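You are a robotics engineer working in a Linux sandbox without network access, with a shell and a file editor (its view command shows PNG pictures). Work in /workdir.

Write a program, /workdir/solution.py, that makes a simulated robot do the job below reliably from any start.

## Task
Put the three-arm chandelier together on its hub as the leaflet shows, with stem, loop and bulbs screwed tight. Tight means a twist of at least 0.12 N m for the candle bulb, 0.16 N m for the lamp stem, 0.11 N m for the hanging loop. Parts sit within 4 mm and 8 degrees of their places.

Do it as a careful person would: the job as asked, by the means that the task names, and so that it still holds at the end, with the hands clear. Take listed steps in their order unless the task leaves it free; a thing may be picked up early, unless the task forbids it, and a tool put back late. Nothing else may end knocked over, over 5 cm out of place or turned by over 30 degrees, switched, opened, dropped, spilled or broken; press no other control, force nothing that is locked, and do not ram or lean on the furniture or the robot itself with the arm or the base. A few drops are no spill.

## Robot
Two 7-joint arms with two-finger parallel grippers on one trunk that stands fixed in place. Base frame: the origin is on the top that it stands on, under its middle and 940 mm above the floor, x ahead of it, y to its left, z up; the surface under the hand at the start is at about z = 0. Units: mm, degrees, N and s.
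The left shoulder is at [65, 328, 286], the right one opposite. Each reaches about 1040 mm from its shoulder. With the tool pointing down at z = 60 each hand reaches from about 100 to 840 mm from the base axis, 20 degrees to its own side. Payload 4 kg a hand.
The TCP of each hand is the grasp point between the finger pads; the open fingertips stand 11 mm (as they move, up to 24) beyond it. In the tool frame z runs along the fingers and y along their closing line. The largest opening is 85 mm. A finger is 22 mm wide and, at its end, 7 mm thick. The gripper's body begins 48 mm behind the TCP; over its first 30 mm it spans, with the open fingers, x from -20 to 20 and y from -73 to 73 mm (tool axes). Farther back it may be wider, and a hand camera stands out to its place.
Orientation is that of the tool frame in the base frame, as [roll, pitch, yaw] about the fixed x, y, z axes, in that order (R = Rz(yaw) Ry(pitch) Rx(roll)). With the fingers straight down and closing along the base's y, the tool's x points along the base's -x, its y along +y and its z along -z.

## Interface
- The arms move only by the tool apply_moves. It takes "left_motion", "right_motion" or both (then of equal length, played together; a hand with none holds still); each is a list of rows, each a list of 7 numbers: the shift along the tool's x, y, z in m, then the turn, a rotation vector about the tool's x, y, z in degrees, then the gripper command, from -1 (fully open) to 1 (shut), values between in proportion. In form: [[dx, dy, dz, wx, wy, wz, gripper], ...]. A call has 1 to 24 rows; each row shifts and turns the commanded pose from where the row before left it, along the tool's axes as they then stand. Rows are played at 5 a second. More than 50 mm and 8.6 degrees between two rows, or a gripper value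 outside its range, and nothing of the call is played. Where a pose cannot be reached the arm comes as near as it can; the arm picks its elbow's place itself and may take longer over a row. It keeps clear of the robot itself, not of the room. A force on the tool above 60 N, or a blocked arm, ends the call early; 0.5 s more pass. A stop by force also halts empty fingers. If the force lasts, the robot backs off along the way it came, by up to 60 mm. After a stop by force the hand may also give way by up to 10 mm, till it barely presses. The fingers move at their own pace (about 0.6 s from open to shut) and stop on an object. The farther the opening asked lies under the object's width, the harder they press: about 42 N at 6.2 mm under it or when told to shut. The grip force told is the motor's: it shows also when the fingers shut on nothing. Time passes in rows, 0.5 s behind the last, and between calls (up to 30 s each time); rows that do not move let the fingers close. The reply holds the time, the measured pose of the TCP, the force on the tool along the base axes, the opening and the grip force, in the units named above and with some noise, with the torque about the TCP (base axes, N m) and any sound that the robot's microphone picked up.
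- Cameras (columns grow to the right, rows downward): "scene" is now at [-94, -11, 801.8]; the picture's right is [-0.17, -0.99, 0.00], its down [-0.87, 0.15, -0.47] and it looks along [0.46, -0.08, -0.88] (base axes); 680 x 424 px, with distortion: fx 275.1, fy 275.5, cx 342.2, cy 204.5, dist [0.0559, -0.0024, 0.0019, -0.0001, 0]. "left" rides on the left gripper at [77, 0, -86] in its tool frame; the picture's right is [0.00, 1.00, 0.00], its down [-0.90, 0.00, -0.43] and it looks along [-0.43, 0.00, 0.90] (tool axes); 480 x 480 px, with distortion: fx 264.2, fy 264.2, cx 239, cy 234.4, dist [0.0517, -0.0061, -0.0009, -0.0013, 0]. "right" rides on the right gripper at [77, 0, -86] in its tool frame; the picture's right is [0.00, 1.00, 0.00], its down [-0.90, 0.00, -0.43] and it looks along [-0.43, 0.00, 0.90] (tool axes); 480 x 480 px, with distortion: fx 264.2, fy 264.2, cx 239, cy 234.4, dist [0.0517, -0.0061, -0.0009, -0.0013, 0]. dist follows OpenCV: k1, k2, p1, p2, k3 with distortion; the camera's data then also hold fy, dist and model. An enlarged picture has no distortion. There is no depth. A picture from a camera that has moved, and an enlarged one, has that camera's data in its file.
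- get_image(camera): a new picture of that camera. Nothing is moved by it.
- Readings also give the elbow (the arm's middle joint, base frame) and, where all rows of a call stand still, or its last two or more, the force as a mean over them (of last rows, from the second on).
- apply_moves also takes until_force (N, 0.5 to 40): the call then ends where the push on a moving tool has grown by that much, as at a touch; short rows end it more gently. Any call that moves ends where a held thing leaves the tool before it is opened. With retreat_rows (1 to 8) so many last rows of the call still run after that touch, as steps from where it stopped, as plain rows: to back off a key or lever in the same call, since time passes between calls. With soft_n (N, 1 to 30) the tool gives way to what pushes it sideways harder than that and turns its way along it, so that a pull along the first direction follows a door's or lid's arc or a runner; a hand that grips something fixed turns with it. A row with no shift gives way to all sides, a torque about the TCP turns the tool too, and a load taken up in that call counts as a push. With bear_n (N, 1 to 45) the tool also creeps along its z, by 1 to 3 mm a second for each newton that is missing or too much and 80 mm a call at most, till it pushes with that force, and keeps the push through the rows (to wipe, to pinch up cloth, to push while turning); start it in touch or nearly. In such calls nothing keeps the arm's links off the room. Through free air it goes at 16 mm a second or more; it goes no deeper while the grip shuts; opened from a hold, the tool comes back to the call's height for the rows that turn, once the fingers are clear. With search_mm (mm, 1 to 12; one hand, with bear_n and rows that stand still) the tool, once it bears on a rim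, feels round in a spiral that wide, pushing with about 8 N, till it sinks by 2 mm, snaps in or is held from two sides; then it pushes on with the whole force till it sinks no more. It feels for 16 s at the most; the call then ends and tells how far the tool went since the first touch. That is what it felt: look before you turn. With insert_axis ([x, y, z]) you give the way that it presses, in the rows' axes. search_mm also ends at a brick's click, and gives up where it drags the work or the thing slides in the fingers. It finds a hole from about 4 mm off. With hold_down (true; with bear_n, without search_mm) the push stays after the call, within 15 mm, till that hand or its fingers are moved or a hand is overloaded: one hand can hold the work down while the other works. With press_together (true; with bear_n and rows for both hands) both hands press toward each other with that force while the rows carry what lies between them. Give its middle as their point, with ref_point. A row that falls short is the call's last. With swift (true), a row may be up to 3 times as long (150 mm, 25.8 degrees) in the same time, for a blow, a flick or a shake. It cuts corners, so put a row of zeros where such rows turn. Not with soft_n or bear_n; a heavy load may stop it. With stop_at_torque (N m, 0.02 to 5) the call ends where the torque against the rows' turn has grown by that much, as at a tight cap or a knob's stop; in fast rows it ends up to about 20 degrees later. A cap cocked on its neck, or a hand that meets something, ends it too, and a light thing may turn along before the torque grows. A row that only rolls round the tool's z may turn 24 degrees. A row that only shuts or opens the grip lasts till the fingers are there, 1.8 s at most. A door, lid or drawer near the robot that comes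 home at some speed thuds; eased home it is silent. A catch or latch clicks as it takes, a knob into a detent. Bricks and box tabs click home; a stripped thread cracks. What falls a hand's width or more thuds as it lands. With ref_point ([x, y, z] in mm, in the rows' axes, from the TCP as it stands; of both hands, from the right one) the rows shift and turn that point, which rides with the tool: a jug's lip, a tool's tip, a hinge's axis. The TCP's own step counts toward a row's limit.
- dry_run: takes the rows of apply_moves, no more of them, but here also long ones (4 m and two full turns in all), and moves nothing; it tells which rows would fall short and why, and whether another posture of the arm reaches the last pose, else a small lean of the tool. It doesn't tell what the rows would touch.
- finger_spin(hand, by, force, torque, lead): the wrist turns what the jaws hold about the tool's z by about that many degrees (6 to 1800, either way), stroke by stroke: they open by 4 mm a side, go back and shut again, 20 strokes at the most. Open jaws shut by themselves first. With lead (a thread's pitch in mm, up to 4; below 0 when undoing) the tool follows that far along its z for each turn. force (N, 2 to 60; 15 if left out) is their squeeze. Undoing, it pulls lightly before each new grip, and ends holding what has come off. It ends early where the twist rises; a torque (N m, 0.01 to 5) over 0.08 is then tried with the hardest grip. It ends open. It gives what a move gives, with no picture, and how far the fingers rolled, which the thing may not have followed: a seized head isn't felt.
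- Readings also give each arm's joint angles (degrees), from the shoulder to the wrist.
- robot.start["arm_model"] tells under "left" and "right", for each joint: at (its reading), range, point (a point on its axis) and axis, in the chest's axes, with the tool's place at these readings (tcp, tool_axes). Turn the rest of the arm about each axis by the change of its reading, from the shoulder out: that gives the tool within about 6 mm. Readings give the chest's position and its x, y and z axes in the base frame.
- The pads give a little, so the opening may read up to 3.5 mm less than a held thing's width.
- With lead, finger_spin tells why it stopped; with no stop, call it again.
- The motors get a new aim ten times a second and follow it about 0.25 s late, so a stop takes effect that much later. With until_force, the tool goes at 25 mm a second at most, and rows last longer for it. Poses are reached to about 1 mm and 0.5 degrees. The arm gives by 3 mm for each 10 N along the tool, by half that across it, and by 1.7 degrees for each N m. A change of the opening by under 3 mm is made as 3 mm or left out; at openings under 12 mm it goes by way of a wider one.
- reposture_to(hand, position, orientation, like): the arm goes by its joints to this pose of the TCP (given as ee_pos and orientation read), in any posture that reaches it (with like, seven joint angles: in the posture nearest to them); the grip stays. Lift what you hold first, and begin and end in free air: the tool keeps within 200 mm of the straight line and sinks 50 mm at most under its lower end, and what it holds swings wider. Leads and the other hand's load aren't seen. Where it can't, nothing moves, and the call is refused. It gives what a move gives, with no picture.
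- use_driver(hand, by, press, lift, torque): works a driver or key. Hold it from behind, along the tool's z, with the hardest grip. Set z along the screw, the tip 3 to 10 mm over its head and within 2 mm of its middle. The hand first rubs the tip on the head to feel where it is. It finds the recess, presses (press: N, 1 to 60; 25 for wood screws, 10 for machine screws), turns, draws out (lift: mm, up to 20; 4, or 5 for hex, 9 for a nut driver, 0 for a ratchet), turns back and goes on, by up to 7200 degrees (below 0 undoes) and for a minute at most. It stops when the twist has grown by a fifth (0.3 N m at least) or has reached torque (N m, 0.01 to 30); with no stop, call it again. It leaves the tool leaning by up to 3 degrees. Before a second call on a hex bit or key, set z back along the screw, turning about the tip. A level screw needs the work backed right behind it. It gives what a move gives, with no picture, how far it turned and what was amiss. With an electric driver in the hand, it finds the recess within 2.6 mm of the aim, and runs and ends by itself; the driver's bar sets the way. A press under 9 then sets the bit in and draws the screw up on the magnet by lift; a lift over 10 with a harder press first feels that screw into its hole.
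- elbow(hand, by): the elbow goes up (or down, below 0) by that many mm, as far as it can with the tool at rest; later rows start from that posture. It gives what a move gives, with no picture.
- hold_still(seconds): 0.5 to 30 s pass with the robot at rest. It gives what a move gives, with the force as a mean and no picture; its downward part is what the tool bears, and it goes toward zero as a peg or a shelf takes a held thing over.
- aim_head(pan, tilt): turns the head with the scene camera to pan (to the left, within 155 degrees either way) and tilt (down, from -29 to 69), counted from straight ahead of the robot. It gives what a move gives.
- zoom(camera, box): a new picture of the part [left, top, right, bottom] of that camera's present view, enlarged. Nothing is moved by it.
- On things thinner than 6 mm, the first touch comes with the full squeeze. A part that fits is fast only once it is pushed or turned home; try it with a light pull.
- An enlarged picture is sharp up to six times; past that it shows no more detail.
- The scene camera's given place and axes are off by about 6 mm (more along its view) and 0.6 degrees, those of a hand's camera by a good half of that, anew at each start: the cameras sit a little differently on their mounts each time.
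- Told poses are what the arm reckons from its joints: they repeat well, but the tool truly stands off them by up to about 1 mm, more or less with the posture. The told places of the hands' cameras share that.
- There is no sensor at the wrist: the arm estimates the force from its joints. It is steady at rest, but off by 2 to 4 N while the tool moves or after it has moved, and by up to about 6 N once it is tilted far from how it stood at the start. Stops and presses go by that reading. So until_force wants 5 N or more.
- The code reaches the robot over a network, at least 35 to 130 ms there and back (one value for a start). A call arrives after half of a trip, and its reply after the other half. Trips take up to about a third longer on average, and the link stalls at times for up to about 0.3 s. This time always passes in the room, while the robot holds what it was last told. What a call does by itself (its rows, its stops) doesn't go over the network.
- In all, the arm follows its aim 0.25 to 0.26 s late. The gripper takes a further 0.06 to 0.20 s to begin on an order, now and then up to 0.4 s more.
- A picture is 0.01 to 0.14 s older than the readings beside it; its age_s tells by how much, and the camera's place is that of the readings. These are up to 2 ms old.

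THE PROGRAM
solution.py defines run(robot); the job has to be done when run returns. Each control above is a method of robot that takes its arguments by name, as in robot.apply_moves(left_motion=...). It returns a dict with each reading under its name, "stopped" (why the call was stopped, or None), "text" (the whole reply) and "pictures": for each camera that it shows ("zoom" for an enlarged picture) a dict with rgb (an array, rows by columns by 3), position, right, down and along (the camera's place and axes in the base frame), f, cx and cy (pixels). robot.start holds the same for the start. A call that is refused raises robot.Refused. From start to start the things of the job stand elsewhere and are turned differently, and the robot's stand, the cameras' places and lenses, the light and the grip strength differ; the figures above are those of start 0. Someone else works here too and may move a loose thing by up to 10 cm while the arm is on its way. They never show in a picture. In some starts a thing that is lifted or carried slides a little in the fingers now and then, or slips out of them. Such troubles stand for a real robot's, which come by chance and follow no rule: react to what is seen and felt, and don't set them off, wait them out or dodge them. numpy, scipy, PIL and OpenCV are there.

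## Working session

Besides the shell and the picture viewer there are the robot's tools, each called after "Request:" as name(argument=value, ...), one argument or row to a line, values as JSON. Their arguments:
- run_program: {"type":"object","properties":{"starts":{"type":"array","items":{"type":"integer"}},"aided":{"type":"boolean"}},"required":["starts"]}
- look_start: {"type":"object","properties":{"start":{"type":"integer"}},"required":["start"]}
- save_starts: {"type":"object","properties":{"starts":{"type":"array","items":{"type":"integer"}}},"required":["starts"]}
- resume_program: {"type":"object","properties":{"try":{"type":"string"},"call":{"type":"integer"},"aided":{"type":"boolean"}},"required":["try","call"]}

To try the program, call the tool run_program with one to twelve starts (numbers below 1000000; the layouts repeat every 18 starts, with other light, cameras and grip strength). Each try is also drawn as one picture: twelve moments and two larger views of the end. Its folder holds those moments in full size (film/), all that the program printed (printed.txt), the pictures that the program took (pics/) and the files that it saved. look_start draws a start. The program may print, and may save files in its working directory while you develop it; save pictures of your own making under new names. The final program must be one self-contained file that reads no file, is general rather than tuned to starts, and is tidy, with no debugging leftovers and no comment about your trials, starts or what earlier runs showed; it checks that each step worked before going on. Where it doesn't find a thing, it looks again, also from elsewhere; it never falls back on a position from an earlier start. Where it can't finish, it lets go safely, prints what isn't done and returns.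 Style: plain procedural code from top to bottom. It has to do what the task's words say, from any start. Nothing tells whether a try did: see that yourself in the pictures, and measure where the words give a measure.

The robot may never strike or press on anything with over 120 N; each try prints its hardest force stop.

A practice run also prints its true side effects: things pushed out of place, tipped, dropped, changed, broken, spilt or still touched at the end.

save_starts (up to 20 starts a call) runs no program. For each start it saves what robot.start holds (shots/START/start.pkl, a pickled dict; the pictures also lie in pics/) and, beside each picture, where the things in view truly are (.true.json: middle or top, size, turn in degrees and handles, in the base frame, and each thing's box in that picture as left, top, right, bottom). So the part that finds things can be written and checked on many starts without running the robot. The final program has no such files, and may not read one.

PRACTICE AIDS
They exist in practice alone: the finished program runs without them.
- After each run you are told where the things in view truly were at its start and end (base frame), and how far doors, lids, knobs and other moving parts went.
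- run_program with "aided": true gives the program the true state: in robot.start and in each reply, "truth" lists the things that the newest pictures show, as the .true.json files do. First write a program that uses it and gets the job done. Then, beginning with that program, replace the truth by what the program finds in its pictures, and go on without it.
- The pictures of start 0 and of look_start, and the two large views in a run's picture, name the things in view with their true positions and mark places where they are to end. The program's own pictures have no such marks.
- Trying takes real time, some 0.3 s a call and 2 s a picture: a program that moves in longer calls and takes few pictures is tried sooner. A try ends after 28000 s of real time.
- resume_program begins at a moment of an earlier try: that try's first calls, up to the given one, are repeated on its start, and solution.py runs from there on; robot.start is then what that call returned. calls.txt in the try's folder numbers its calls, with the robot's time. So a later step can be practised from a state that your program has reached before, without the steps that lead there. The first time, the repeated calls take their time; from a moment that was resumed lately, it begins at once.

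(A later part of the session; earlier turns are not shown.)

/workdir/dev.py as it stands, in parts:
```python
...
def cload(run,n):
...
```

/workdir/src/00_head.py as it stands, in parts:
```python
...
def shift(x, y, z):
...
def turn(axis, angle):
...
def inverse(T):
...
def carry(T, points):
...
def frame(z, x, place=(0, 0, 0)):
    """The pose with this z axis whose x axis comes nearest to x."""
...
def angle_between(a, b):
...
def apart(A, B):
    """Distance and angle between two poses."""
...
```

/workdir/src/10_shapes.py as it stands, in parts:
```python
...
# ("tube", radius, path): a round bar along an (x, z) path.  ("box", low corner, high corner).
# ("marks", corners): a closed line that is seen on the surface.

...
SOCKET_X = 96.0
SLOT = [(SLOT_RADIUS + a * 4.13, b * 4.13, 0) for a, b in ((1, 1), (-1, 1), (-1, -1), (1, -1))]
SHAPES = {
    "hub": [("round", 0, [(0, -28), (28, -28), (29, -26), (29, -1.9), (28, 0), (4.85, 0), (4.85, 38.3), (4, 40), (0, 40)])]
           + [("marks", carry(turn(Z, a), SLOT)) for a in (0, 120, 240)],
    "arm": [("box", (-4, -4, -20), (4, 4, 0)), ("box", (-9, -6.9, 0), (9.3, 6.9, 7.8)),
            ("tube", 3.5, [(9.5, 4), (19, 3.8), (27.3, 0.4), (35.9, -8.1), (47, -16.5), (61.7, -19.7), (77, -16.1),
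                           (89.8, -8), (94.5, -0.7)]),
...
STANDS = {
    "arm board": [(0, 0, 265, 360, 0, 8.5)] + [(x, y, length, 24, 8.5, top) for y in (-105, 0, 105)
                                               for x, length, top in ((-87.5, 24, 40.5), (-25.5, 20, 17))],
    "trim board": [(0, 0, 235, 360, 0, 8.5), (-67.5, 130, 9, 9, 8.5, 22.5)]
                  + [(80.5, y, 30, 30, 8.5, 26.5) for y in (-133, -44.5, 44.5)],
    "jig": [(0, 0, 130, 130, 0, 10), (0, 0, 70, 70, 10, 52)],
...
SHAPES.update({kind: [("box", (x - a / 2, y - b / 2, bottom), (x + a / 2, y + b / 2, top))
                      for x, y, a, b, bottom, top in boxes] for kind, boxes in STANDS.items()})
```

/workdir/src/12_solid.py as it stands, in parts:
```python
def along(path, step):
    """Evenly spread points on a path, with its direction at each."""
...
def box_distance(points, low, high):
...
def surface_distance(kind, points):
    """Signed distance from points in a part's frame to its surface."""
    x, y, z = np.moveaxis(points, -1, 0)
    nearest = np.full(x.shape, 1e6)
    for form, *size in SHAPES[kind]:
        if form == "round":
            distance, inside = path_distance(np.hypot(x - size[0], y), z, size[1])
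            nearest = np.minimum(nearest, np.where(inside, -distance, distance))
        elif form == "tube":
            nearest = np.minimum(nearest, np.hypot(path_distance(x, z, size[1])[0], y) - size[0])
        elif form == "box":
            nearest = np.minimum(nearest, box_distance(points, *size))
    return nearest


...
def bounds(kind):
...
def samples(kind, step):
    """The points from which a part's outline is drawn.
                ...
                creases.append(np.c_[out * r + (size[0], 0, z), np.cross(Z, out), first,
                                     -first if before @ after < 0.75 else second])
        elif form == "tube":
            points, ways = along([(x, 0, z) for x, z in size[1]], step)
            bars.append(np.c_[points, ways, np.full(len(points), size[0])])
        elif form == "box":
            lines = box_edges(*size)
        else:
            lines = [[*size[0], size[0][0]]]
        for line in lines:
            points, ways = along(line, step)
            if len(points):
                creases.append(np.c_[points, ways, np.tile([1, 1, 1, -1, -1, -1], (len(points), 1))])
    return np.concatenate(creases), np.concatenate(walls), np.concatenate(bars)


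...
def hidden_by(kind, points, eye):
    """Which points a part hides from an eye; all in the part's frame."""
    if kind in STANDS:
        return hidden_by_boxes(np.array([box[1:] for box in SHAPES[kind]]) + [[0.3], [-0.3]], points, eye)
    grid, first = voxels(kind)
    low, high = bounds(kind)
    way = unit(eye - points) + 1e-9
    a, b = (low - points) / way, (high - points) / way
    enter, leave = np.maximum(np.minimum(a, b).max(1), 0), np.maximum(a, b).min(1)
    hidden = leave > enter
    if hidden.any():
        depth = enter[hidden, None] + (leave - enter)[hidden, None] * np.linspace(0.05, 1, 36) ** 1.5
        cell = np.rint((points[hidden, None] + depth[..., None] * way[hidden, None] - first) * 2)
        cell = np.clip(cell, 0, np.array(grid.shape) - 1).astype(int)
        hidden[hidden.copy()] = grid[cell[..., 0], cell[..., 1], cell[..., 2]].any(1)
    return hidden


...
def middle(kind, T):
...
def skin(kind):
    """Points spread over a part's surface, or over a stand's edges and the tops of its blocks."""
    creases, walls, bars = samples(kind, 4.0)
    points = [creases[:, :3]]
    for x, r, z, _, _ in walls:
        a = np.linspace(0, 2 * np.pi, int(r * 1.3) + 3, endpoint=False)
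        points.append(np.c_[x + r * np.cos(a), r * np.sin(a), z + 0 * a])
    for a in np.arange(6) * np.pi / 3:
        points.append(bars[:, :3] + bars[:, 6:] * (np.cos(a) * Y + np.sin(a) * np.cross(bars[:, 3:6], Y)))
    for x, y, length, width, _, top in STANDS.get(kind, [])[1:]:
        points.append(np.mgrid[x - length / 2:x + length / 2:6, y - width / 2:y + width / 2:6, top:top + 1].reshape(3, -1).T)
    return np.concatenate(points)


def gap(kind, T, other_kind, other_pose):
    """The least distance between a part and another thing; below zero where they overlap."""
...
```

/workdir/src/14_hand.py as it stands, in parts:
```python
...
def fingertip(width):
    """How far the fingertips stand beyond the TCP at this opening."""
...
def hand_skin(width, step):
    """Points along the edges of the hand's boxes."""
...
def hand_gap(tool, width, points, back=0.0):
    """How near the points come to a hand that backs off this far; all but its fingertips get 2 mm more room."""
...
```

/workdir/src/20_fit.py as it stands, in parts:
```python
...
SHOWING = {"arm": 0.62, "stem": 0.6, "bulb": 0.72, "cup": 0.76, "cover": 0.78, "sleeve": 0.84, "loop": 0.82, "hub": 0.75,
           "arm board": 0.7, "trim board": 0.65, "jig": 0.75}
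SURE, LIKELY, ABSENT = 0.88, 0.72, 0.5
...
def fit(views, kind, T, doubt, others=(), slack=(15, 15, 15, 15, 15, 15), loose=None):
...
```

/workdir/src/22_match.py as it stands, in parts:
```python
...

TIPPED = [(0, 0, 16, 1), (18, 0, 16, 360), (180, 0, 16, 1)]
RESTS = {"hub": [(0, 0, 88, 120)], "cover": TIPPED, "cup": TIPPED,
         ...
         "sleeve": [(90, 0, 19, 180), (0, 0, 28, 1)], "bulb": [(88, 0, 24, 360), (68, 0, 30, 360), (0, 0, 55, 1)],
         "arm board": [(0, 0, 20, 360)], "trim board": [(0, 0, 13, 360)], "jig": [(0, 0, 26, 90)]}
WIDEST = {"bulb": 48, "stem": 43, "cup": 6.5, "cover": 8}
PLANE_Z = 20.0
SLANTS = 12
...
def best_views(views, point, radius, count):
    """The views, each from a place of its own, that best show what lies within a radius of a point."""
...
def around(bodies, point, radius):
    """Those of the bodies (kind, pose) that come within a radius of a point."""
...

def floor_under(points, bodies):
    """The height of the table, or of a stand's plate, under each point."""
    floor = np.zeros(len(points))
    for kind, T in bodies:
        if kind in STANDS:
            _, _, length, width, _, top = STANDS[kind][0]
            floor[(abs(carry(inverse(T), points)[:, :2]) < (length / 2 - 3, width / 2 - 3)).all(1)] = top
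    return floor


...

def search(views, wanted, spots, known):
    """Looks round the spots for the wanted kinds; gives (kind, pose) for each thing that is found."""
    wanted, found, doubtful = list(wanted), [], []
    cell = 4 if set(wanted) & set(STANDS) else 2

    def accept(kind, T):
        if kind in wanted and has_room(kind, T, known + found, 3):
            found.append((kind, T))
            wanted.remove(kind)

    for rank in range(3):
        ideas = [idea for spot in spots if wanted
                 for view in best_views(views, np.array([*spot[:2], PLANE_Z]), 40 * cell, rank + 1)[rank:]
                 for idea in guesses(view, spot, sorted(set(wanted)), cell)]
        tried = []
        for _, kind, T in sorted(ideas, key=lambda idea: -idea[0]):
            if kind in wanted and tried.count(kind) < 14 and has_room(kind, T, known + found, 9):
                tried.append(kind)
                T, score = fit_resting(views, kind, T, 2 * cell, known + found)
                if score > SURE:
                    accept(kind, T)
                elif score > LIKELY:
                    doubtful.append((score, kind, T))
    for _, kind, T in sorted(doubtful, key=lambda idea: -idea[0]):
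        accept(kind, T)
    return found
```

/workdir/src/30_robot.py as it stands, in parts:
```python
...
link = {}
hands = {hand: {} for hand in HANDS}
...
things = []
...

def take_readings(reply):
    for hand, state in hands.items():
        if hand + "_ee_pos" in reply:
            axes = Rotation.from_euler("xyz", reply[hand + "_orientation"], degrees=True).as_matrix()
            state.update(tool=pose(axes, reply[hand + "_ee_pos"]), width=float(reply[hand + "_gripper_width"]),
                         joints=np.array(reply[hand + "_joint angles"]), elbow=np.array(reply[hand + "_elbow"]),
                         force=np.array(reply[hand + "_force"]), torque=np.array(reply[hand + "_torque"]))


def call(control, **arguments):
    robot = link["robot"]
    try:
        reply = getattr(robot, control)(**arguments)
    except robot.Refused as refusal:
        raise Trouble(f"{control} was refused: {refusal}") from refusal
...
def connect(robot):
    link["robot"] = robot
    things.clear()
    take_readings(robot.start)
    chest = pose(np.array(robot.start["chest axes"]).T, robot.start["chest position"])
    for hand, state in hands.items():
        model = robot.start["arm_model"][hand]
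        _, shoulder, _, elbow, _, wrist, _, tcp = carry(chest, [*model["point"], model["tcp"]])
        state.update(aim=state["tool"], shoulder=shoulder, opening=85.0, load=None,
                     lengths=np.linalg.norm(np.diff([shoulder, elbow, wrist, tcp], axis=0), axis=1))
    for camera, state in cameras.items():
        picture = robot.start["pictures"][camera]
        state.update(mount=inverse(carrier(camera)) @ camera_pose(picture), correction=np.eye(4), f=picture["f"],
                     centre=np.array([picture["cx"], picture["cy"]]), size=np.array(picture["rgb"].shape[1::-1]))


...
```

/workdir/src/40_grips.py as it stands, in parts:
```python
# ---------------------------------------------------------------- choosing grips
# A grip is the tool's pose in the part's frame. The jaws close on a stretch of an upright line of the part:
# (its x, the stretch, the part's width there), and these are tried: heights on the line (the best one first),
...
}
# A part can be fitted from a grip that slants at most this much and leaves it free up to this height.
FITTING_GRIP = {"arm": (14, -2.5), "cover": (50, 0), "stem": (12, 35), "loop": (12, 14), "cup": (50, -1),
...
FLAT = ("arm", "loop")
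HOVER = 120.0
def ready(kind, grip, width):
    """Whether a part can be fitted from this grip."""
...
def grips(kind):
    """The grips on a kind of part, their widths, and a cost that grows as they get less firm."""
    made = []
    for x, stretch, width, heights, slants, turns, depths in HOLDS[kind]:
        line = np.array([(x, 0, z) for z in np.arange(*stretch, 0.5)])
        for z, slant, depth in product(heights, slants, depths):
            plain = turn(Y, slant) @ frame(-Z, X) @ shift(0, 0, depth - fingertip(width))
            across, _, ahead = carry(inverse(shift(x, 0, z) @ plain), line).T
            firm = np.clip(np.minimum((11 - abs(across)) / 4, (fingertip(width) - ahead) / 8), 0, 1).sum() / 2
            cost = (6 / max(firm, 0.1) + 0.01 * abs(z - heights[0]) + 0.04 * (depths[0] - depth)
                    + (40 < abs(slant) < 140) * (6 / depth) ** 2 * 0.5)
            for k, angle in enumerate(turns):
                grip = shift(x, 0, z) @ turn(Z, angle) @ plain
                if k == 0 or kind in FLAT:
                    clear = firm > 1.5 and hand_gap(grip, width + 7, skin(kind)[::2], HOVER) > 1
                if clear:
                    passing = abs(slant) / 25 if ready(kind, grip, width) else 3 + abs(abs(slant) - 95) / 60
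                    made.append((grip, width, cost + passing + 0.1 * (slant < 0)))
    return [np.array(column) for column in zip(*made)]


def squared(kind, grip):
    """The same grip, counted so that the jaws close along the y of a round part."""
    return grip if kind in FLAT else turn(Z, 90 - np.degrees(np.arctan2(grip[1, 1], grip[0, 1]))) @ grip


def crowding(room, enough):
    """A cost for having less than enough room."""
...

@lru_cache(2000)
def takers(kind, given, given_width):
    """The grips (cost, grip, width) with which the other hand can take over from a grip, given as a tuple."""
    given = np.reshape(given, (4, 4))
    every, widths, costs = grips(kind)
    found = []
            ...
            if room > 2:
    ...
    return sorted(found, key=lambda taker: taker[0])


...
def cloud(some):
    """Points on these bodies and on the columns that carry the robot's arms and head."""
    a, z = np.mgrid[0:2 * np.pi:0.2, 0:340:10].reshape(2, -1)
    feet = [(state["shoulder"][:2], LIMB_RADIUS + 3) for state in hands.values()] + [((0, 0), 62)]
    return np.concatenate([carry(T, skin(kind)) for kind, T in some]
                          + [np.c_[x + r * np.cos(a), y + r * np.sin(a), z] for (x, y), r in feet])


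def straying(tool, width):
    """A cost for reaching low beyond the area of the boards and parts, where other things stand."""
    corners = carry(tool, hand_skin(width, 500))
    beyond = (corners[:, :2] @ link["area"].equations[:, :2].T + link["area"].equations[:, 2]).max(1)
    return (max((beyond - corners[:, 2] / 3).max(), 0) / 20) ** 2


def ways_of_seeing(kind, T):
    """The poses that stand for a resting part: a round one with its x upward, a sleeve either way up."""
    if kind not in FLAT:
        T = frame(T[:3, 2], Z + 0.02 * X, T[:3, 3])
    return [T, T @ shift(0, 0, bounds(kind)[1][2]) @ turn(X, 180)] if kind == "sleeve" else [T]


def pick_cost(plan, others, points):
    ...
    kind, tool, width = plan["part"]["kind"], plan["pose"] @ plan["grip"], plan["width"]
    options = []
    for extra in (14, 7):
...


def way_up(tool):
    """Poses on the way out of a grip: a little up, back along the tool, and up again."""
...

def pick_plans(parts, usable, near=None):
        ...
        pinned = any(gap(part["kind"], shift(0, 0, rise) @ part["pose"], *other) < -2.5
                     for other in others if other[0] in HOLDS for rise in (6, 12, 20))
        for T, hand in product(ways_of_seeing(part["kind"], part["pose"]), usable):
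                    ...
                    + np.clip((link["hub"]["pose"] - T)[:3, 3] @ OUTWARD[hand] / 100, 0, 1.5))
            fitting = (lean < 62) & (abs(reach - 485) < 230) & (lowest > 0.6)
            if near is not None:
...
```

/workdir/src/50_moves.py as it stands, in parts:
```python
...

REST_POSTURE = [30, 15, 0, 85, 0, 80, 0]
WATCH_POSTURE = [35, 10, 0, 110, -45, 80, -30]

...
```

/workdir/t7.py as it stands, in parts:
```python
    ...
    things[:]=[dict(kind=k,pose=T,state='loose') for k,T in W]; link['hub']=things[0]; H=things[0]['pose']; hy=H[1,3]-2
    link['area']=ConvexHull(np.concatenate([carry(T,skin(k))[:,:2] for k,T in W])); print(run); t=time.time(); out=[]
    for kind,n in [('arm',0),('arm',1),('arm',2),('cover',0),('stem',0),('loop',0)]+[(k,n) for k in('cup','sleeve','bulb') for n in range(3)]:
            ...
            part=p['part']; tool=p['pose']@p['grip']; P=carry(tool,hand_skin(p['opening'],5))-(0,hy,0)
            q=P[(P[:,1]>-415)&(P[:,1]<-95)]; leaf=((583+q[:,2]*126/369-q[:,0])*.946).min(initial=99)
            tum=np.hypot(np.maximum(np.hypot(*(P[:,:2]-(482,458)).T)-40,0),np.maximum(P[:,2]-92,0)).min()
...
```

View /workdir/tmp/m.png

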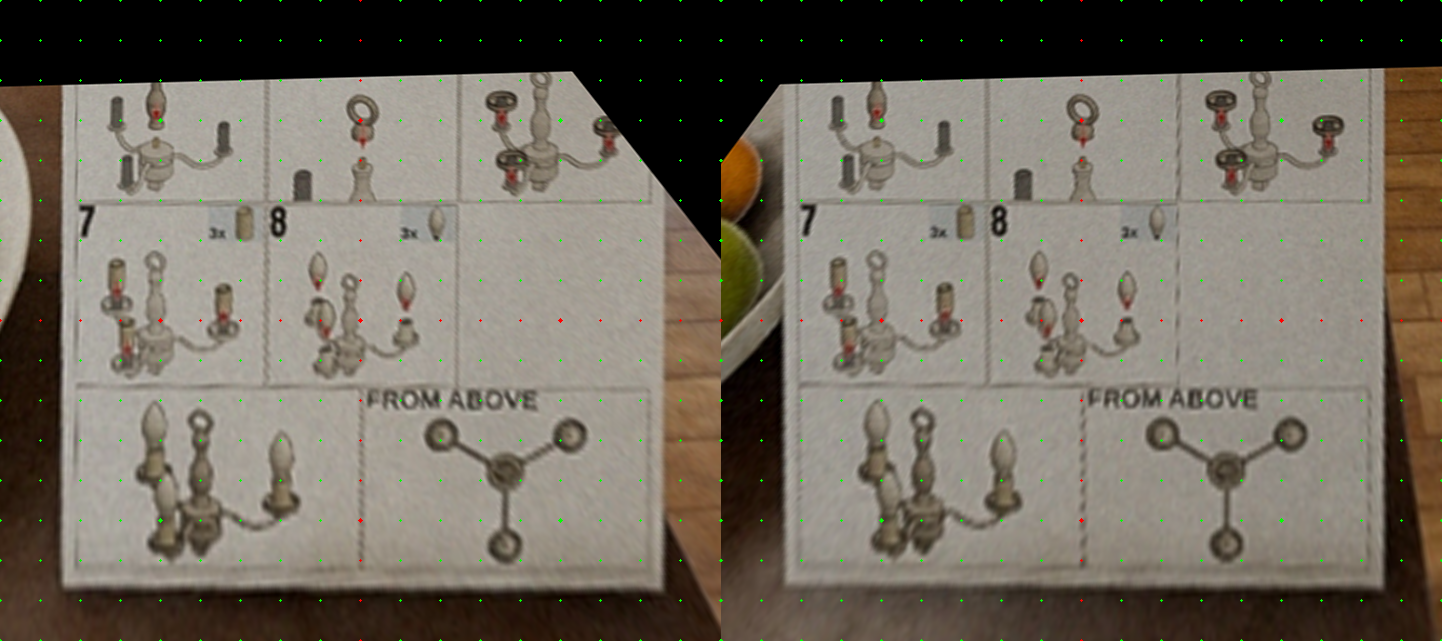

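```bash
cd /workdir && python3 - <<'E'
def edit(f,*pairs):
    s=open(f).read()
    for a,b in zip(pairs[::2],pairs[1::2]):
        assert a in s,(f,a); s=s.replace(a,b,1)
    open(f,'w').write(s)
import inspect
open('ed.py','w').write('''def edit(f,*pairs):
    f='/workdir/'+f; s=open(f).read()
    for a,b in zip(pairs[::2],pairs[1::2]):
        if isinstance(a,tuple):
            i=s.index(a[0]); j=s.index(a[1],i+1) if a[1] else len(s); s=s[:i]+b+s[j:]
        else:
            assert a in s,(f,a); s=s.replace(a,b,1)
    open(f,'w').write(s)
''')
E
python3 - <<'E'
import sys; sys.path.insert(0,'/workdir')
from ed import edit
edit('src/10_shapes.py',
'# ("marks", corners): a closed line that is seen on the surface.','# ("marks", corners): a line that is seen on the surface.',
'((1, 1), (-1, 1), (-1, -1), (1, -1))]','((1, 1), (-1, 1), (-1, -1), (1, -1), (1, 1))]',
'''in STANDS.items()})
''','''in STANDS.items()})
# Things that may stand near the work and are only kept clear of: a line that shows, and sections from the foot up.
CIRCLE = np.array([(np.cos(a), np.sin(a), 0) for a in np.linspace(0, 2 * np.pi, 25)])
EDGE = np.array([150 * Y, -150 * Y])
BYSTANDERS = {
    "leaflet": ([(80, 150, 143), *EDGE + 5 * Z, (80, -150, 143)], [EDGE - 2 * X, EDGE + (205, 0, 375)]),
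    "bowl": (130.5 * CIRCLE + 95 * Z, [65 * CIRCLE, 112 * CIRCLE + 45 * Z, 135 * CIRCLE + 100 * Z]),
    "beaker": (39 * CIRCLE + 93 * Z, [39 * CIRCLE, 45 * CIRCLE + 102 * Z]),
}
SHAPES.update({kind: [("marks", line)] for kind, (line, _) in BYSTANDERS.items()})
PARTS = ["arm"] * 3 + ["cover", "stem", "loop"] + ["cup"] * 3 + ["sleeve"] * 3 + ["bulb"] * 3
''')
edit('src/12_solid.py',
'''        elif form == "box":
            corners += size
''','''        else:
            corners += size if form == "box" else list(size[0])
''',
'lines = [[*size[0], size[0][0]]]','lines = size',
'''    if kind in STANDS:
        return hidden''','''    if kind in BYSTANDERS:
        return np.zeros(len(points), bool)
    if kind in STANDS:
        return hidden''',
'''    creases, walls, bars = samples(kind, 4.0)
''','''    if kind in BYSTANDERS:
        sections = BYSTANDERS[kind][1]
        return np.concatenate([along(line, 7)[0] for low, high in zip(sections, sections[1:])
                               for line in np.linspace(low, high, int((high - low)[0, 2] / 6))])
    creases, walls, bars = samples(kind, 4.0)
''')
edit('src/20_fit.py','"jig": 0.75}','"jig": 0.75, "leaflet": 0.8, "bowl": 0.8, "beaker": 0.85}')
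edit('src/22_match.py',
', (180, 0, 16, 1)]',']',
'"jig": [(0, 0, 26, 90)]}','"jig": [(0, 0, 26, 90)],\n         "leaflet": [(0, 0, 74, 360)], "bowl": [(0, 0, 95, 1)], "beaker": [(0, 0, 93, 1)]}',
'WIDEST = {"bulb": 48, "stem": 43, "cup": 6.5, "cover": 8}\n','''# Parts that look much the same end for end: the height to turn them about, and how much better that has to fit.
REVERSIBLE = {"bulb": (48, 0.05), "stem": (43, 0.05), "cup": (6.5, 0.35), "cover": (8, 0.12)}
''',
('def floor_under','def search'),'''def floor_under(points, bodies, margin):
    """The height of the table, or of a stand's plate widened by a margin, under each point."""
    floor = np.zeros(len(points))
    for kind, T in bodies:
        if kind in STANDS:
            _, _, length, width, _, top = STANDS[kind][0]
            floor[(abs(carry(inverse(T), points)[:, :2]) - margin < (length / 2, width / 2)).all(1)] = top
    return floor


def above_floor(kind, T, others):
    points = carry(T, skin(kind))
    return (points[:, 2] - floor_under(points, others, -2)).min()


def has_room(kind, T, others, overlap):
    """Whether a thing can be there without going deeper than overlap into the floor or another part."""
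    near = [other for other in around(others, middle(kind, T), 80) if other[0] in (*PARTS, "hub", kind)]
    if kind not in PARTS:
        return all(other != kind or apart(T, there)[0] > 60 for other, there in near)
    return above_floor(kind, T, others) > -1.5 * overlap and all(
        min(gap(kind, T, *other), gap(*other, kind, T)) > -overlap
        and np.linalg.norm(middle(kind, T) - middle(*other)) > 8 for other in near)


def fit_resting(views, kind, T, doubt, others):
    """Fits a thing that rests among others, in the views that show it best; tries it end for end, too."""
    views = best_views(views, middle(kind, T), 35, 4 if kind in PARTS else 7)
    if not views:
        return T, 0.0
    others = around(others, middle(kind, T), 90)
    slack = (15,) * 6 if kind in PARTS else (15, 15, 0.3 if kind in STANDS else 6, 0.1, 0.1, 10)
    T, score = fit(views, kind, T, doubt, others, slack)
    if score > 0.3:
        T, score = fit(views, kind, T, doubt / 2, others, slack)
    if 0.3 < score < SURE and kind in REVERSIBLE:
        height, margin = REVERSIBLE[kind]
        other, other_score = fit(views, kind, T @ shift(0, 0, 2 * height) @ turn(X, 180), doubt, others, slack)
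        if other_score > score + margin:
            return fit(views, kind, other, doubt / 2, others, slack)
    return T, score


''',
'cell = 4 if set(wanted) & set(STANDS) else 2','cell = 2 if set(wanted) & {*PARTS, "hub"} else 4')
edit('src/30_robot.py',
'''torque=np.array(reply[hand + "_torque"]))
''','''torque=np.array(reply[hand + "_torque"]))
        part = state.get("load")
        if part and state["width"] < 0.5 * part["width"]:
            state.update(load=None, aim=state["tool"])
            forget(part)
        elif part:
            part["pose"] = state["tool"] @ inverse(part["grip"])
''',
'def take_readings','''def forget(thing):
    things[:] = [other for other in things if other is not thing]


def take_readings''',
'''    things.clear()
''','''    things.clear()
    for state in hands.values():
        state.clear()
''','''    link["robot"] = robot
''','''    link.clear()
    link["robot"] = robot
''')
edit('src/40_grips.py',
('# A grip is','# A part can be fitted'),'''# A grip is the tool's pose in the part's frame. The jaws close on a line of the part (the z axis of a pose).
# A hold gives that pose, the stretch of the line that the pads touch, the width there and a cost; then what is
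# tried: places on the line, slants of the tool against it, turns round it and depths by which the tips pass it.

AXIS = np.eye(4)
ALL_ROUND = range(0, 360, 15)
FROM_ABOVE = (0, 10, -10)
FROM_ASIDE = [side * slant for slant in range(45, 151, 15) for side in (1, -1)]
ENDWISE = [end + slant for end in (0, 180) for slant in (0, 10, -10, 20, -20, 30, -30, 42, -42)]
EDGEWISE = (90, -90, 82, -82, 98, -98)
HOLDS = {
    "arm": [(shift(3, 0, 0), (0, 7.8), 14, 0, (4,), FROM_ABOVE, (0,), (3.3, 2.3, 1.5)),
            (shift(SOCKET_X, 0, 0), (10, 59), 19, 0, (36, 26, 46, 56), FROM_ASIDE, range(0, 360, 10), (10, 7.5, 5, 3.5)),
            (frame(X, Z, (61.7, 0, -18.5)), (-9, 9), 9, 0.8, (0,), FROM_ASIDE, EDGEWISE, (8, 6, 4, 3)),
            (frame(X - 0.46 * Z, Z, (47.5, 0, -15.4)), (-9, 9), 9, 1.2, (0,), FROM_ASIDE, EDGEWISE, (8, 6, 4, 3)),
            (AXIS, (-20, -2), 8, 2.5, (-14,), FROM_ASIDE, (90, -90), (5, 3))],
    "cover": [(AXIS, (0, 9), 58, 0, (9.5, 8, 6.5, 5, 11, 12.5, 14), ENDWISE, ALL_ROUND, (8, 4))],
    "stem": [(AXIS, (50, 54), 32, 0, (50,), FROM_ABOVE, ALL_ROUND, (4.5,)),
             (AXIS, (33, 54), 32, 0, (41, 34, 48, 28, 55, 60), FROM_ASIDE, ALL_ROUND, (12, 9, 6, 4)),
             (AXIS, (0, 4), 26, 2, (2, -4), FROM_ASIDE, ALL_ROUND, (10, 6)),
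             (AXIS, (72, 91), 18, 1, (81.5,), FROM_ASIDE, ALL_ROUND, (10, 6))],
    "loop": [(AXIS, (18, 51), 7, 0, (33,), FROM_ABOVE, (0, 180), (11.5,)),
             (AXIS, (0, 8), 24, 0, (4, -2, 8), FROM_ASIDE, ALL_ROUND, (9, 6, 4)),
             (frame(Y, X, 33 * Z), (-1, 1), 37, 0.5, (0,), ENDWISE, ALL_ROUND, (6, 4.5, 3.5, 2.5))],
    "cup": [(AXIS, (0, 13), 52, 0, (10, 8.5, 7, 11.5, 13, 14.5, 16, 3), ENDWISE, ALL_ROUND, (8, 4))],
    "sleeve": [(AXIS, (0, 46), 27, 0, (32, 38, 44, 23, 14, 6), range(-135, 136, 15), ALL_ROUND, (11, 8, 5.5, 4))],
    "bulb": [(AXIS, (42, 54), 35, 0, (47,), FROM_ABOVE, ALL_ROUND, (11,)),
             (AXIS, (42, 54), 35, 0, (46, 40, 53, 58), FROM_ASIDE, ALL_ROUND, (12, 9, 6, 4)),
             (AXIS, (3, 12), 11, 1.5, (1,), FROM_ASIDE, ALL_ROUND, (9, 6))],
}
''',
('''    for x, stretch, width, heights''','def squared'),'''    for base, stretch, width, hold_cost, places, slants, turns, depths in HOLDS[kind]:
        line = np.arange(*stretch, 0.5)[:, None] * Z
        for z, slant, depth in product(places, slants, depths):
            plain = shift(0, 0, z) @ turn(Y, slant) @ frame(-Z, X) @ shift(0, 0, depth - fingertip(width))
            across, _, ahead = carry(inverse(plain), line).T
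            firm = np.sort(np.clip(np.minimum((11 - abs(across)) / 4, (fingertip(width) - ahead) / 7), 0, 1))[-14:].mean()
            cost = hold_cost + 6 * (1 - firm) ** 2 + 0.01 * abs(z - places[0]) + 0.04 * (depths[0] - depth)
            for k, angle in enumerate(turns if firm > 0.25 else ()):
                grip = base @ turn(Z, angle) @ plain
                if k == 0 or kind in FLAT:
                    clear = hand_gap(grip, width + 6, skin(kind)[::2], HOVER) > 1
                    off = angle_between(grip[:3, 2], -Z)
                    passing = off / 25 if ready(kind, grip, width) else 3 + abs(off - 95) / 60 + 0.1 * grip[2, 0]
                if clear:
                    made.append((grip, width, cost + passing))
    return [np.array(column) for column in zip(*made)]


''',
('def straying','def ways_of'),'''def straying(tool, width):
    """A cost for reaching low and far beyond the boards, where things may stand that were not seen."""
    corners = carry(tool, hand_skin(width, 500))
    beyond = (corners[:, :2] @ link["area"][:, :2].T + link["area"][:, 2]).max(1)
    return (max((beyond - corners[:, 2] / 2).max() - 20, 0) / 60) ** 2


def floor_gap(tool, width, others):
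    points = carry(tool, hand_skin(width, 12))
    points = points[points[:, 2] < 30]
    return (points[:, 2] - floor_under(points, others, 2)).min(initial=20)


''',
('    options = []','def way_up'),'''    cost = crowding(floor_gap(tool, width, others) + 1, 3.2)
    if cost < np.inf:
        options = [(crowding(floor_gap(tool, width + extra, others), 2.2) + 5 / extra
                    + crowding(hand_gap(tool, width + extra, points, HOVER), 6), width + extra) for extra in (14, 7)]
        cost, plan["opening"] = cost + min(options)[0], min(options)[1]
    if cost < np.inf:
        cost += crowding(hand_gap(tool, width, points), 2.5) + straying(tool, plan["opening"])
        tall = points[points[:, 2] > 56]
        for raised in way_up(tool) if tool[2, 3] < 80 else ():
            load = carry(plan["grip"] @ inverse(raised), tall)
            load = load[box_distance(load, *bounds(kind)) < 10]
            room = min(hand_gap(raised, plan["opening"], tall[::2]), surface_distance(kind, load).min(initial=10))
            cost += min(crowding(room, 10), 6)
        if not ready(kind, plan["grip"], width):
            after = takers(kind, plan["grip"], width)
            cost += 0.5 * after[0][0] if after else 6
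    return cost


''',
('@lru_cache(2000)','    given = np.reshape'),'''def takers(kind, grip, width):
    """The grips (cost, grip, width) with which the other hand can take over from a squared grip, the best first."""
    return takers_after(kind, tuple(squared(kind, grip).round(4).ravel()), width)


@lru_cache(2000)
def takers_after(kind, given, given_width):
''',
'''    return np.concatenate([carry(T, skin(kind)) for kind, T in some]
''','''    return np.concatenate([carry(T, skin(kind)[skin(kind)[:, 2] > 10.5] if kind in STANDS else skin(kind))
                           for kind, T in some]
''',
'Points on these bodies and on the columns','Points on these bodies, but for the stands\' plates, and on the columns',
" that carry the robot's arms and head"," of the robot",
'(lowest > 0.6)','(lowest > -0.4)',
'if other[0] in HOLDS','if other[0] in PARTS')
edit('src/50_moves.py','REST_POSTURE = [30, 15, 0, 85, 0, 80, 0]','REST_POSTURE = [15, 12, 15, 85, 0, 85, 20]','[35, 10, 0, 110, -45, 80, -30]','[5, 14, 28, 112, -42, 85, -35]')
edit('t7.py',"    link['area']=ConvexHull(np.concatenate([carry(T,skin(k))[:,:2] for k,T in W]));","""    things+=[dict(kind=k,pose=shift(x,y+hy,0)@turn(Z,-1.6),state='standing') for k,x,y in(('leaflet',583,-251),('bowl',718,49),('beaker',482,458),('beaker',463,612))]
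    link['area']=ConvexHull(np.concatenate([carry(T,skin(k))[:,:2] for k,T in W if k in STANDS])).equations;""","126/369-q[:,0])*.946",".577-q[:,0])*.866")
E
cat > t6.py <<'E'
exec(open('dev.py').read())
_fr=fit_resting
def fit_resting(*a):
    r=_fr(*a)
    if r[1]>.5: print('  ',a[1],r[0][:3,3],round(r[1],2))
    return r
for s in (2,4):
    W=pickle.load(open(f'runs/023_start{s}/world.pkl','rb'))
    V=[cload(f'024_start{s}',n) for n in (8,11,17,20)]+[cload(f'023_start{s}',n) for n in (33,37,40,43,47,50,79,83,86,89,93,96)]
    t=time.time(); F=search(V,['leaflet','bowl','beaker','beaker'],[(x,y) for x in (220,460,700) for y in range(-600,601,240)],W)
    print([(k,T[:3,3]) for k,T in F],time.time()-t)
E
python3 t6.py; bash par.sh t5.py | grep -v board;  bash par.sh t7.py
```

```text
   beaker [465.1  607.32   7.52] 1.08
   beaker [482.94 456.68   1.21] 1.02
   leaflet [ 371.39 -417.36   -5.98] 0.77
   bowl [718.21  49.15  -1.21] 1.15
   leaflet [ 318.67 -414.06    4.22] 0.77
   leaflet [ 581.63 -227.68    9.66] 0.66
   leaflet [ 582.94 -189.98    8.53] 0.56
   leaflet [ 582.57 -201.83    8.6 ] 0.59
   leaflet [ 318.37 -412.97   10.77] 0.77
   leaflet [ 580.67 -257.68   11.87] 0.66
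   leaflet [ 318.37 -412.97   10.75] 0.77
   leaflet [353.62 119.74   3.75] 0.84
   leaflet [ 582.14 -250.42    1.08] 1.23
[('beaker', array([465.1 , 607.32,   7.52])), ('beaker', array([482.94, 456.68,   1.21])), ('bowl', array([718.21,  49.15,  -1.21])), ('leaflet', array([ 582.14, -250.42,    1.08]))] 6.039828300476074
   beaker [465.73 608.56   9.28] 1.09
   beaker [482.64 458.7   -1.68] 0.99
   leaflet [ 347.75 -416.94   -8.75] 0.63
   bowl [718.27  51.32  -2.16] 1.15
   leaflet [ 381.98 -417.9    -8.58] 0.69
   leaflet [ 317.2  -414.11    1.05] 0.6
   leaflet [ 243.85 -411.96    0.68] 0.72
   leaflet [ 586.49 -262.17    0.39] 0.61
   leaflet [ 745.38 -432.6     1.47] 0.61
   leaflet [ 215.15 -410.75    1.66] 0.72
   leaflet [ 587.67 -227.77    0.25] 0.63
   leaflet [ 588.99 -196.53   -2.52] 0.54
   leaflet [ 586.84 -249.95    0.93] 1.21
[('beaker', array([465.73, 608.56,   9.28])), ('beaker', array([482.64, 458.7 ,  -1.68])), ('bowl', array([718.27,  51.32,  -2.16])), ('leaflet', array([ 586.84, -249.95,    0.93]))] 3.979471206665039
    stem [ 497.14 -162.66   21.8 ] 3.6 0.93
    cup [ 388.83 -138.84   10.92] 2.1 0.88
  found 15 ok 14 min 0.88 fits 60 best false (0.54, 'cup') t 26
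  found 15 ok 15 min 0.93 fits 17 best false None t 13
  found 15 ok 15 min 0.9 fits 18 best false (0.36, 'arm') t 13
  found 15 ok 15 min 0.9 fits 21 best false (0.36, 'arm') t 13
    loop [ 526.22 -441.87   13.03] 4.5 0.98
    stem [ 450.39 -195.59   13.16] 4.0 0.95
  found 15 ok 13 min 0.95 fits 16 best false (0.98, 'loop') t 12
    loop [ 525.5  -158.26   13.74] 2.4 0.79
  found 15 ok 15 min 0.79 fits 60 best false (0.81, 'loop') t 21
  found 15 ok 15 min 0.93 fits 17 best false (0.43, 'arm') t 15
    cup [ 215.47 -140.12   13.75] 1.6 0.86
  found 15 ok 15 min 0.86 fits 56 best false (1.15, 'cup') t 23
  found 15 ok 15 min 0.89 fits 16 best false (0.37, 'arm') t 12
  found 15 ok 15 min 0.88 fits 22 best false (0.57, 'sleeve') t 12
  found 15 ok 15 min 0.9 fits 23 best false (0.34, 'arm') t 13
  found 15 ok 15 min 0.88 fits 15 best false None t 12
{'arm': 6846, 'cover': 4728, 'stem': 10536, 'loop': 3694, 'cup': 6192, 'sleeve': 10944, 'bulb': 6360} 6.816127777099609
023_start0
   arL>38/10.8 [600. 117.  12.] slant 112 tip [ 44.  -4. -13.] open 14 gap 3.4 leaf 99 tum 193 stray 0.2 834
  arL>11/4.8 arR>6/6.2 arL>38/10.8 coL1/3.0 stR>0/3.8 loR>8/4.0 cuR0/0.5 cuL7/2.8 cuR27/3.9 slR0/0.4 slR29/3.1 slR>1/3.8 buR>0/3.4 buR>0/3.4 buR>14/4.5 23
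023_start3
   stL>1/10.6 [ 228. -317.   22.] slant 90 tip [-10.   0.   2.] open 7 gap 2.2 leaf 99 tum 620 stray 0.0 1902
  arL>3/4.5 arR>7/4.5 arL>4/5.2 coR0/3.8 stL>1/10.6 loR>5/3.8 cuR0/0.6 cuR0/0.7 cuL0/2.2 slR0/0.4 slR0/0.4 slR0/0.6 buR>0/3.4 buR>16/4.5 buL>20/6.8 27
023_start5
   arL>17/9.6 [484. 357.  19.] slant 119 tip [95. -3. 38.] open 14 gap 6.6 leaf 99 tum 7 stray 0.0 1292
   loR>35/8.1 [ 273. -367.   17.] slant 119 tip [-2. -3.  6.] open 14 gap 5.3 leaf 99 tum 795 stray 1.3 646
   buR>1/4.4 [ 548. -304.   17.] slant 90 tip [-6.  0. 40.] open 7 gap 5.2 leaf 10 tum 669 stray 0.1 241
  arL1/2.5 arR>1/5.8 arL>17/9.6 coL0/4.3 stR>0/3.6 loR>35/8.1 cuR0/0.4 cuL0/2.0 cuR16/3.9 slR0/0.4 slR0/0.4 slR0/0.8 buR>1/4.4 buR>15/4.6 buR>1/4.9 23
023_start7
   arR>14/8.5 [136. 366.  12.] slant 108 tip [ 46.  -3. -14.] open 14 gap 5.6 leaf 99 tum 204 stray 0.0 518
   loR>3/8.5 [ 532. -312.   11.] slant 90 tip [ 0. -2. 33.] open 14 gap 5.6 leaf 22 tum 670 stray 0.0 389
   buL>14/8.1 [ 137. -254.   16.] slant 75 tip [-4.  0. 39.] open 14 gap 17.7 leaf 99 tum 626 stray 0.3 375
  arL>7/4.6 arL>8/4.6 arR>14/8.5 coR0/3.9 stR>4/4.2 loR>3/8.5 cuR1/0.7 cuL0/2.2 cuR24/4.4 slR0/0.4 slR>0/3.7 slR44/4.8 buR>0/3.4 buR>1/3.4 buL>14/8.1 17
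023_start9
   arR>6/8.9 [189. 204.  18.] slant 105 tip [ -0.  -5. -13.] open 14 gap 18.1 leaf 99 tum 146 stray 0.0 4845
   stR>15/11.8 [ 450. -196.   13.] slant 90 tip [-6. -2. 82.] open 14 gap 14.3 leaf 78 tum 455 stray 0.0 620
   loR>17/4.9 [ 526. -442.   13.] slant 90 tip [ 2. -6.  4.] open 14 gap 5.2 leaf 11 tum 643 stray 0.1 147
  arL>7/4.6 arR>6/8.9 arR>9/6.2 coL1/1.7 stR>15/11.8 loR>17/4.9 cuR0/0.7 cuR0/0.7 cuL0/2.4 slR0/0.4 slR14/1.7 slR14/2.3 buR>16/4.5 buR>0/4.9 buR>22/6.5 19
023_start11
  arL>5/4.7 arL>1/5.0 arL>19/5.9 coL12/2.4 stR>0/3.6 loR>6/3.8 cuR0/0.5 cuR0/1.2 cuR10/1.6 slR0/0.4 slR0/0.7 slL0/1.9 buR>7/3.7 buR>3/3.7 buL>22/6.4 13
{'arm': 6846, 'cover': 4728, 'stem': 10536, 'loop': 3694, 'cup': 6192, 'sleeve': 10944, 'bulb': 6360} 6.776917457580566
023_start2
   loR>4/7.7 [ 366. -387.   11.] slant 90 tip [ 0. -4. 33.] open 14 gap 8.0 leaf 99 tum 748 stray 0.1 252
  arL>7/4.5 arL>5/4.6 arR>16/7.1 coL0/2.4 stR>1/3.6 loR>4/7.7 cuR0/0.7 cuL0/2.2 cuR8/2.3 slR0/0.4 slR0/0.4 slR0/0.4 buR0/1.1 buR>0/3.4 buR>15/6.5 27
023_start4
   stR>1/4.5 [ 533. -211.   24.] slant 75 tip [-6.  0. 46.] open 14 gap 5.7 leaf 12 tum 561 stray 0.2 141
  arL>6/4.5 arL>8/4.7 arL>9/5.1 coL0/2.3 stR>1/4.5 loR>16/6.8 cuR0/0.7 cuR9/1.3 cuR21/1.5 slR0/0.4 slL0/2.3 slR>29/5.6 buR>2/3.5 buR>15/4.3 buR>0/4.4 23
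023_start6
   arL>24/7.7 [150. 389.  10.] slant 105 tip [94.  3. 27.] open 7 gap 25.0 leaf 99 tum 133 stray 0.5 186
  arL>4/4.4 arL>0/5.0 arL>24/7.7 coL14/3.0 stR>1/3.6 loR>4/3.7 cuR0/0.4 cuR0/0.5 cuR7/1.3 slR15/1.7 slR14/1.8 slL0/1.9 buR>14/4.7 buR>28/4.8 buR>15/4.9 16
023_start8
  arL1/2.2 arL1/2.5 arL>4/5.5 coL0/2.0 stR>0/3.6 loR>8/3.9 cuR0/0.4 cuR0/0.6 cuR9/1.6 slR0/0.4 slR0/0.4 slR15/1.7 buR>0/4.0 buR>0/4.5 buR>27/6.0 15
023_start10
   arL>41/7.5 [109. 242.   9.] slant 95 tip [ 59.  -3. -18.] open 14 gap 25.0 leaf 99 tum 254 stray 0.4 301
   slR>21/8.6 [ 123. -449.   13.] slant 105 tip [-4.  1.  7.] open 14 gap 11.0 leaf 99 tum 786 stray 0.1 220
  arL>9/4.8 arL>36/6.9 arL>41/7.5 coL0/2.4 stR>1/5.7 loR>5/4.0 cuR0/0.7 cuR0/0.8 cuR23/2.3 slL0/1.9 slR>0/3.7 slR>21/8.6 buR8/1.8 buR>15/4.5 buL>14/6.2 18
023_start12
   loR>39/12.4 [ 178. -370.   15.] slant 59 tip [-0. -5. -5.] open 14 gap 9.1 leaf 99 tum 794 stray 0.3 352
   buL>15/11.1 [ 266. -374.   27.] slant 105 tip [-4.  0. 47.] open 7 gap 0.6 leaf 99 tum 714 stray 0.0 1442
  arL>5/4.7 arL>4/5.2 arL>5/5.2 coR0/3.7 stR>0/3.6 loR>39/12.4 cuR0/0.7 cuR20/1.5 cuR1/1.5 slR0/0.4 slL0/1.9 slR>1/3.8 buR>0/3.4 buR>22/6.0 buL>15/11.1 16
```

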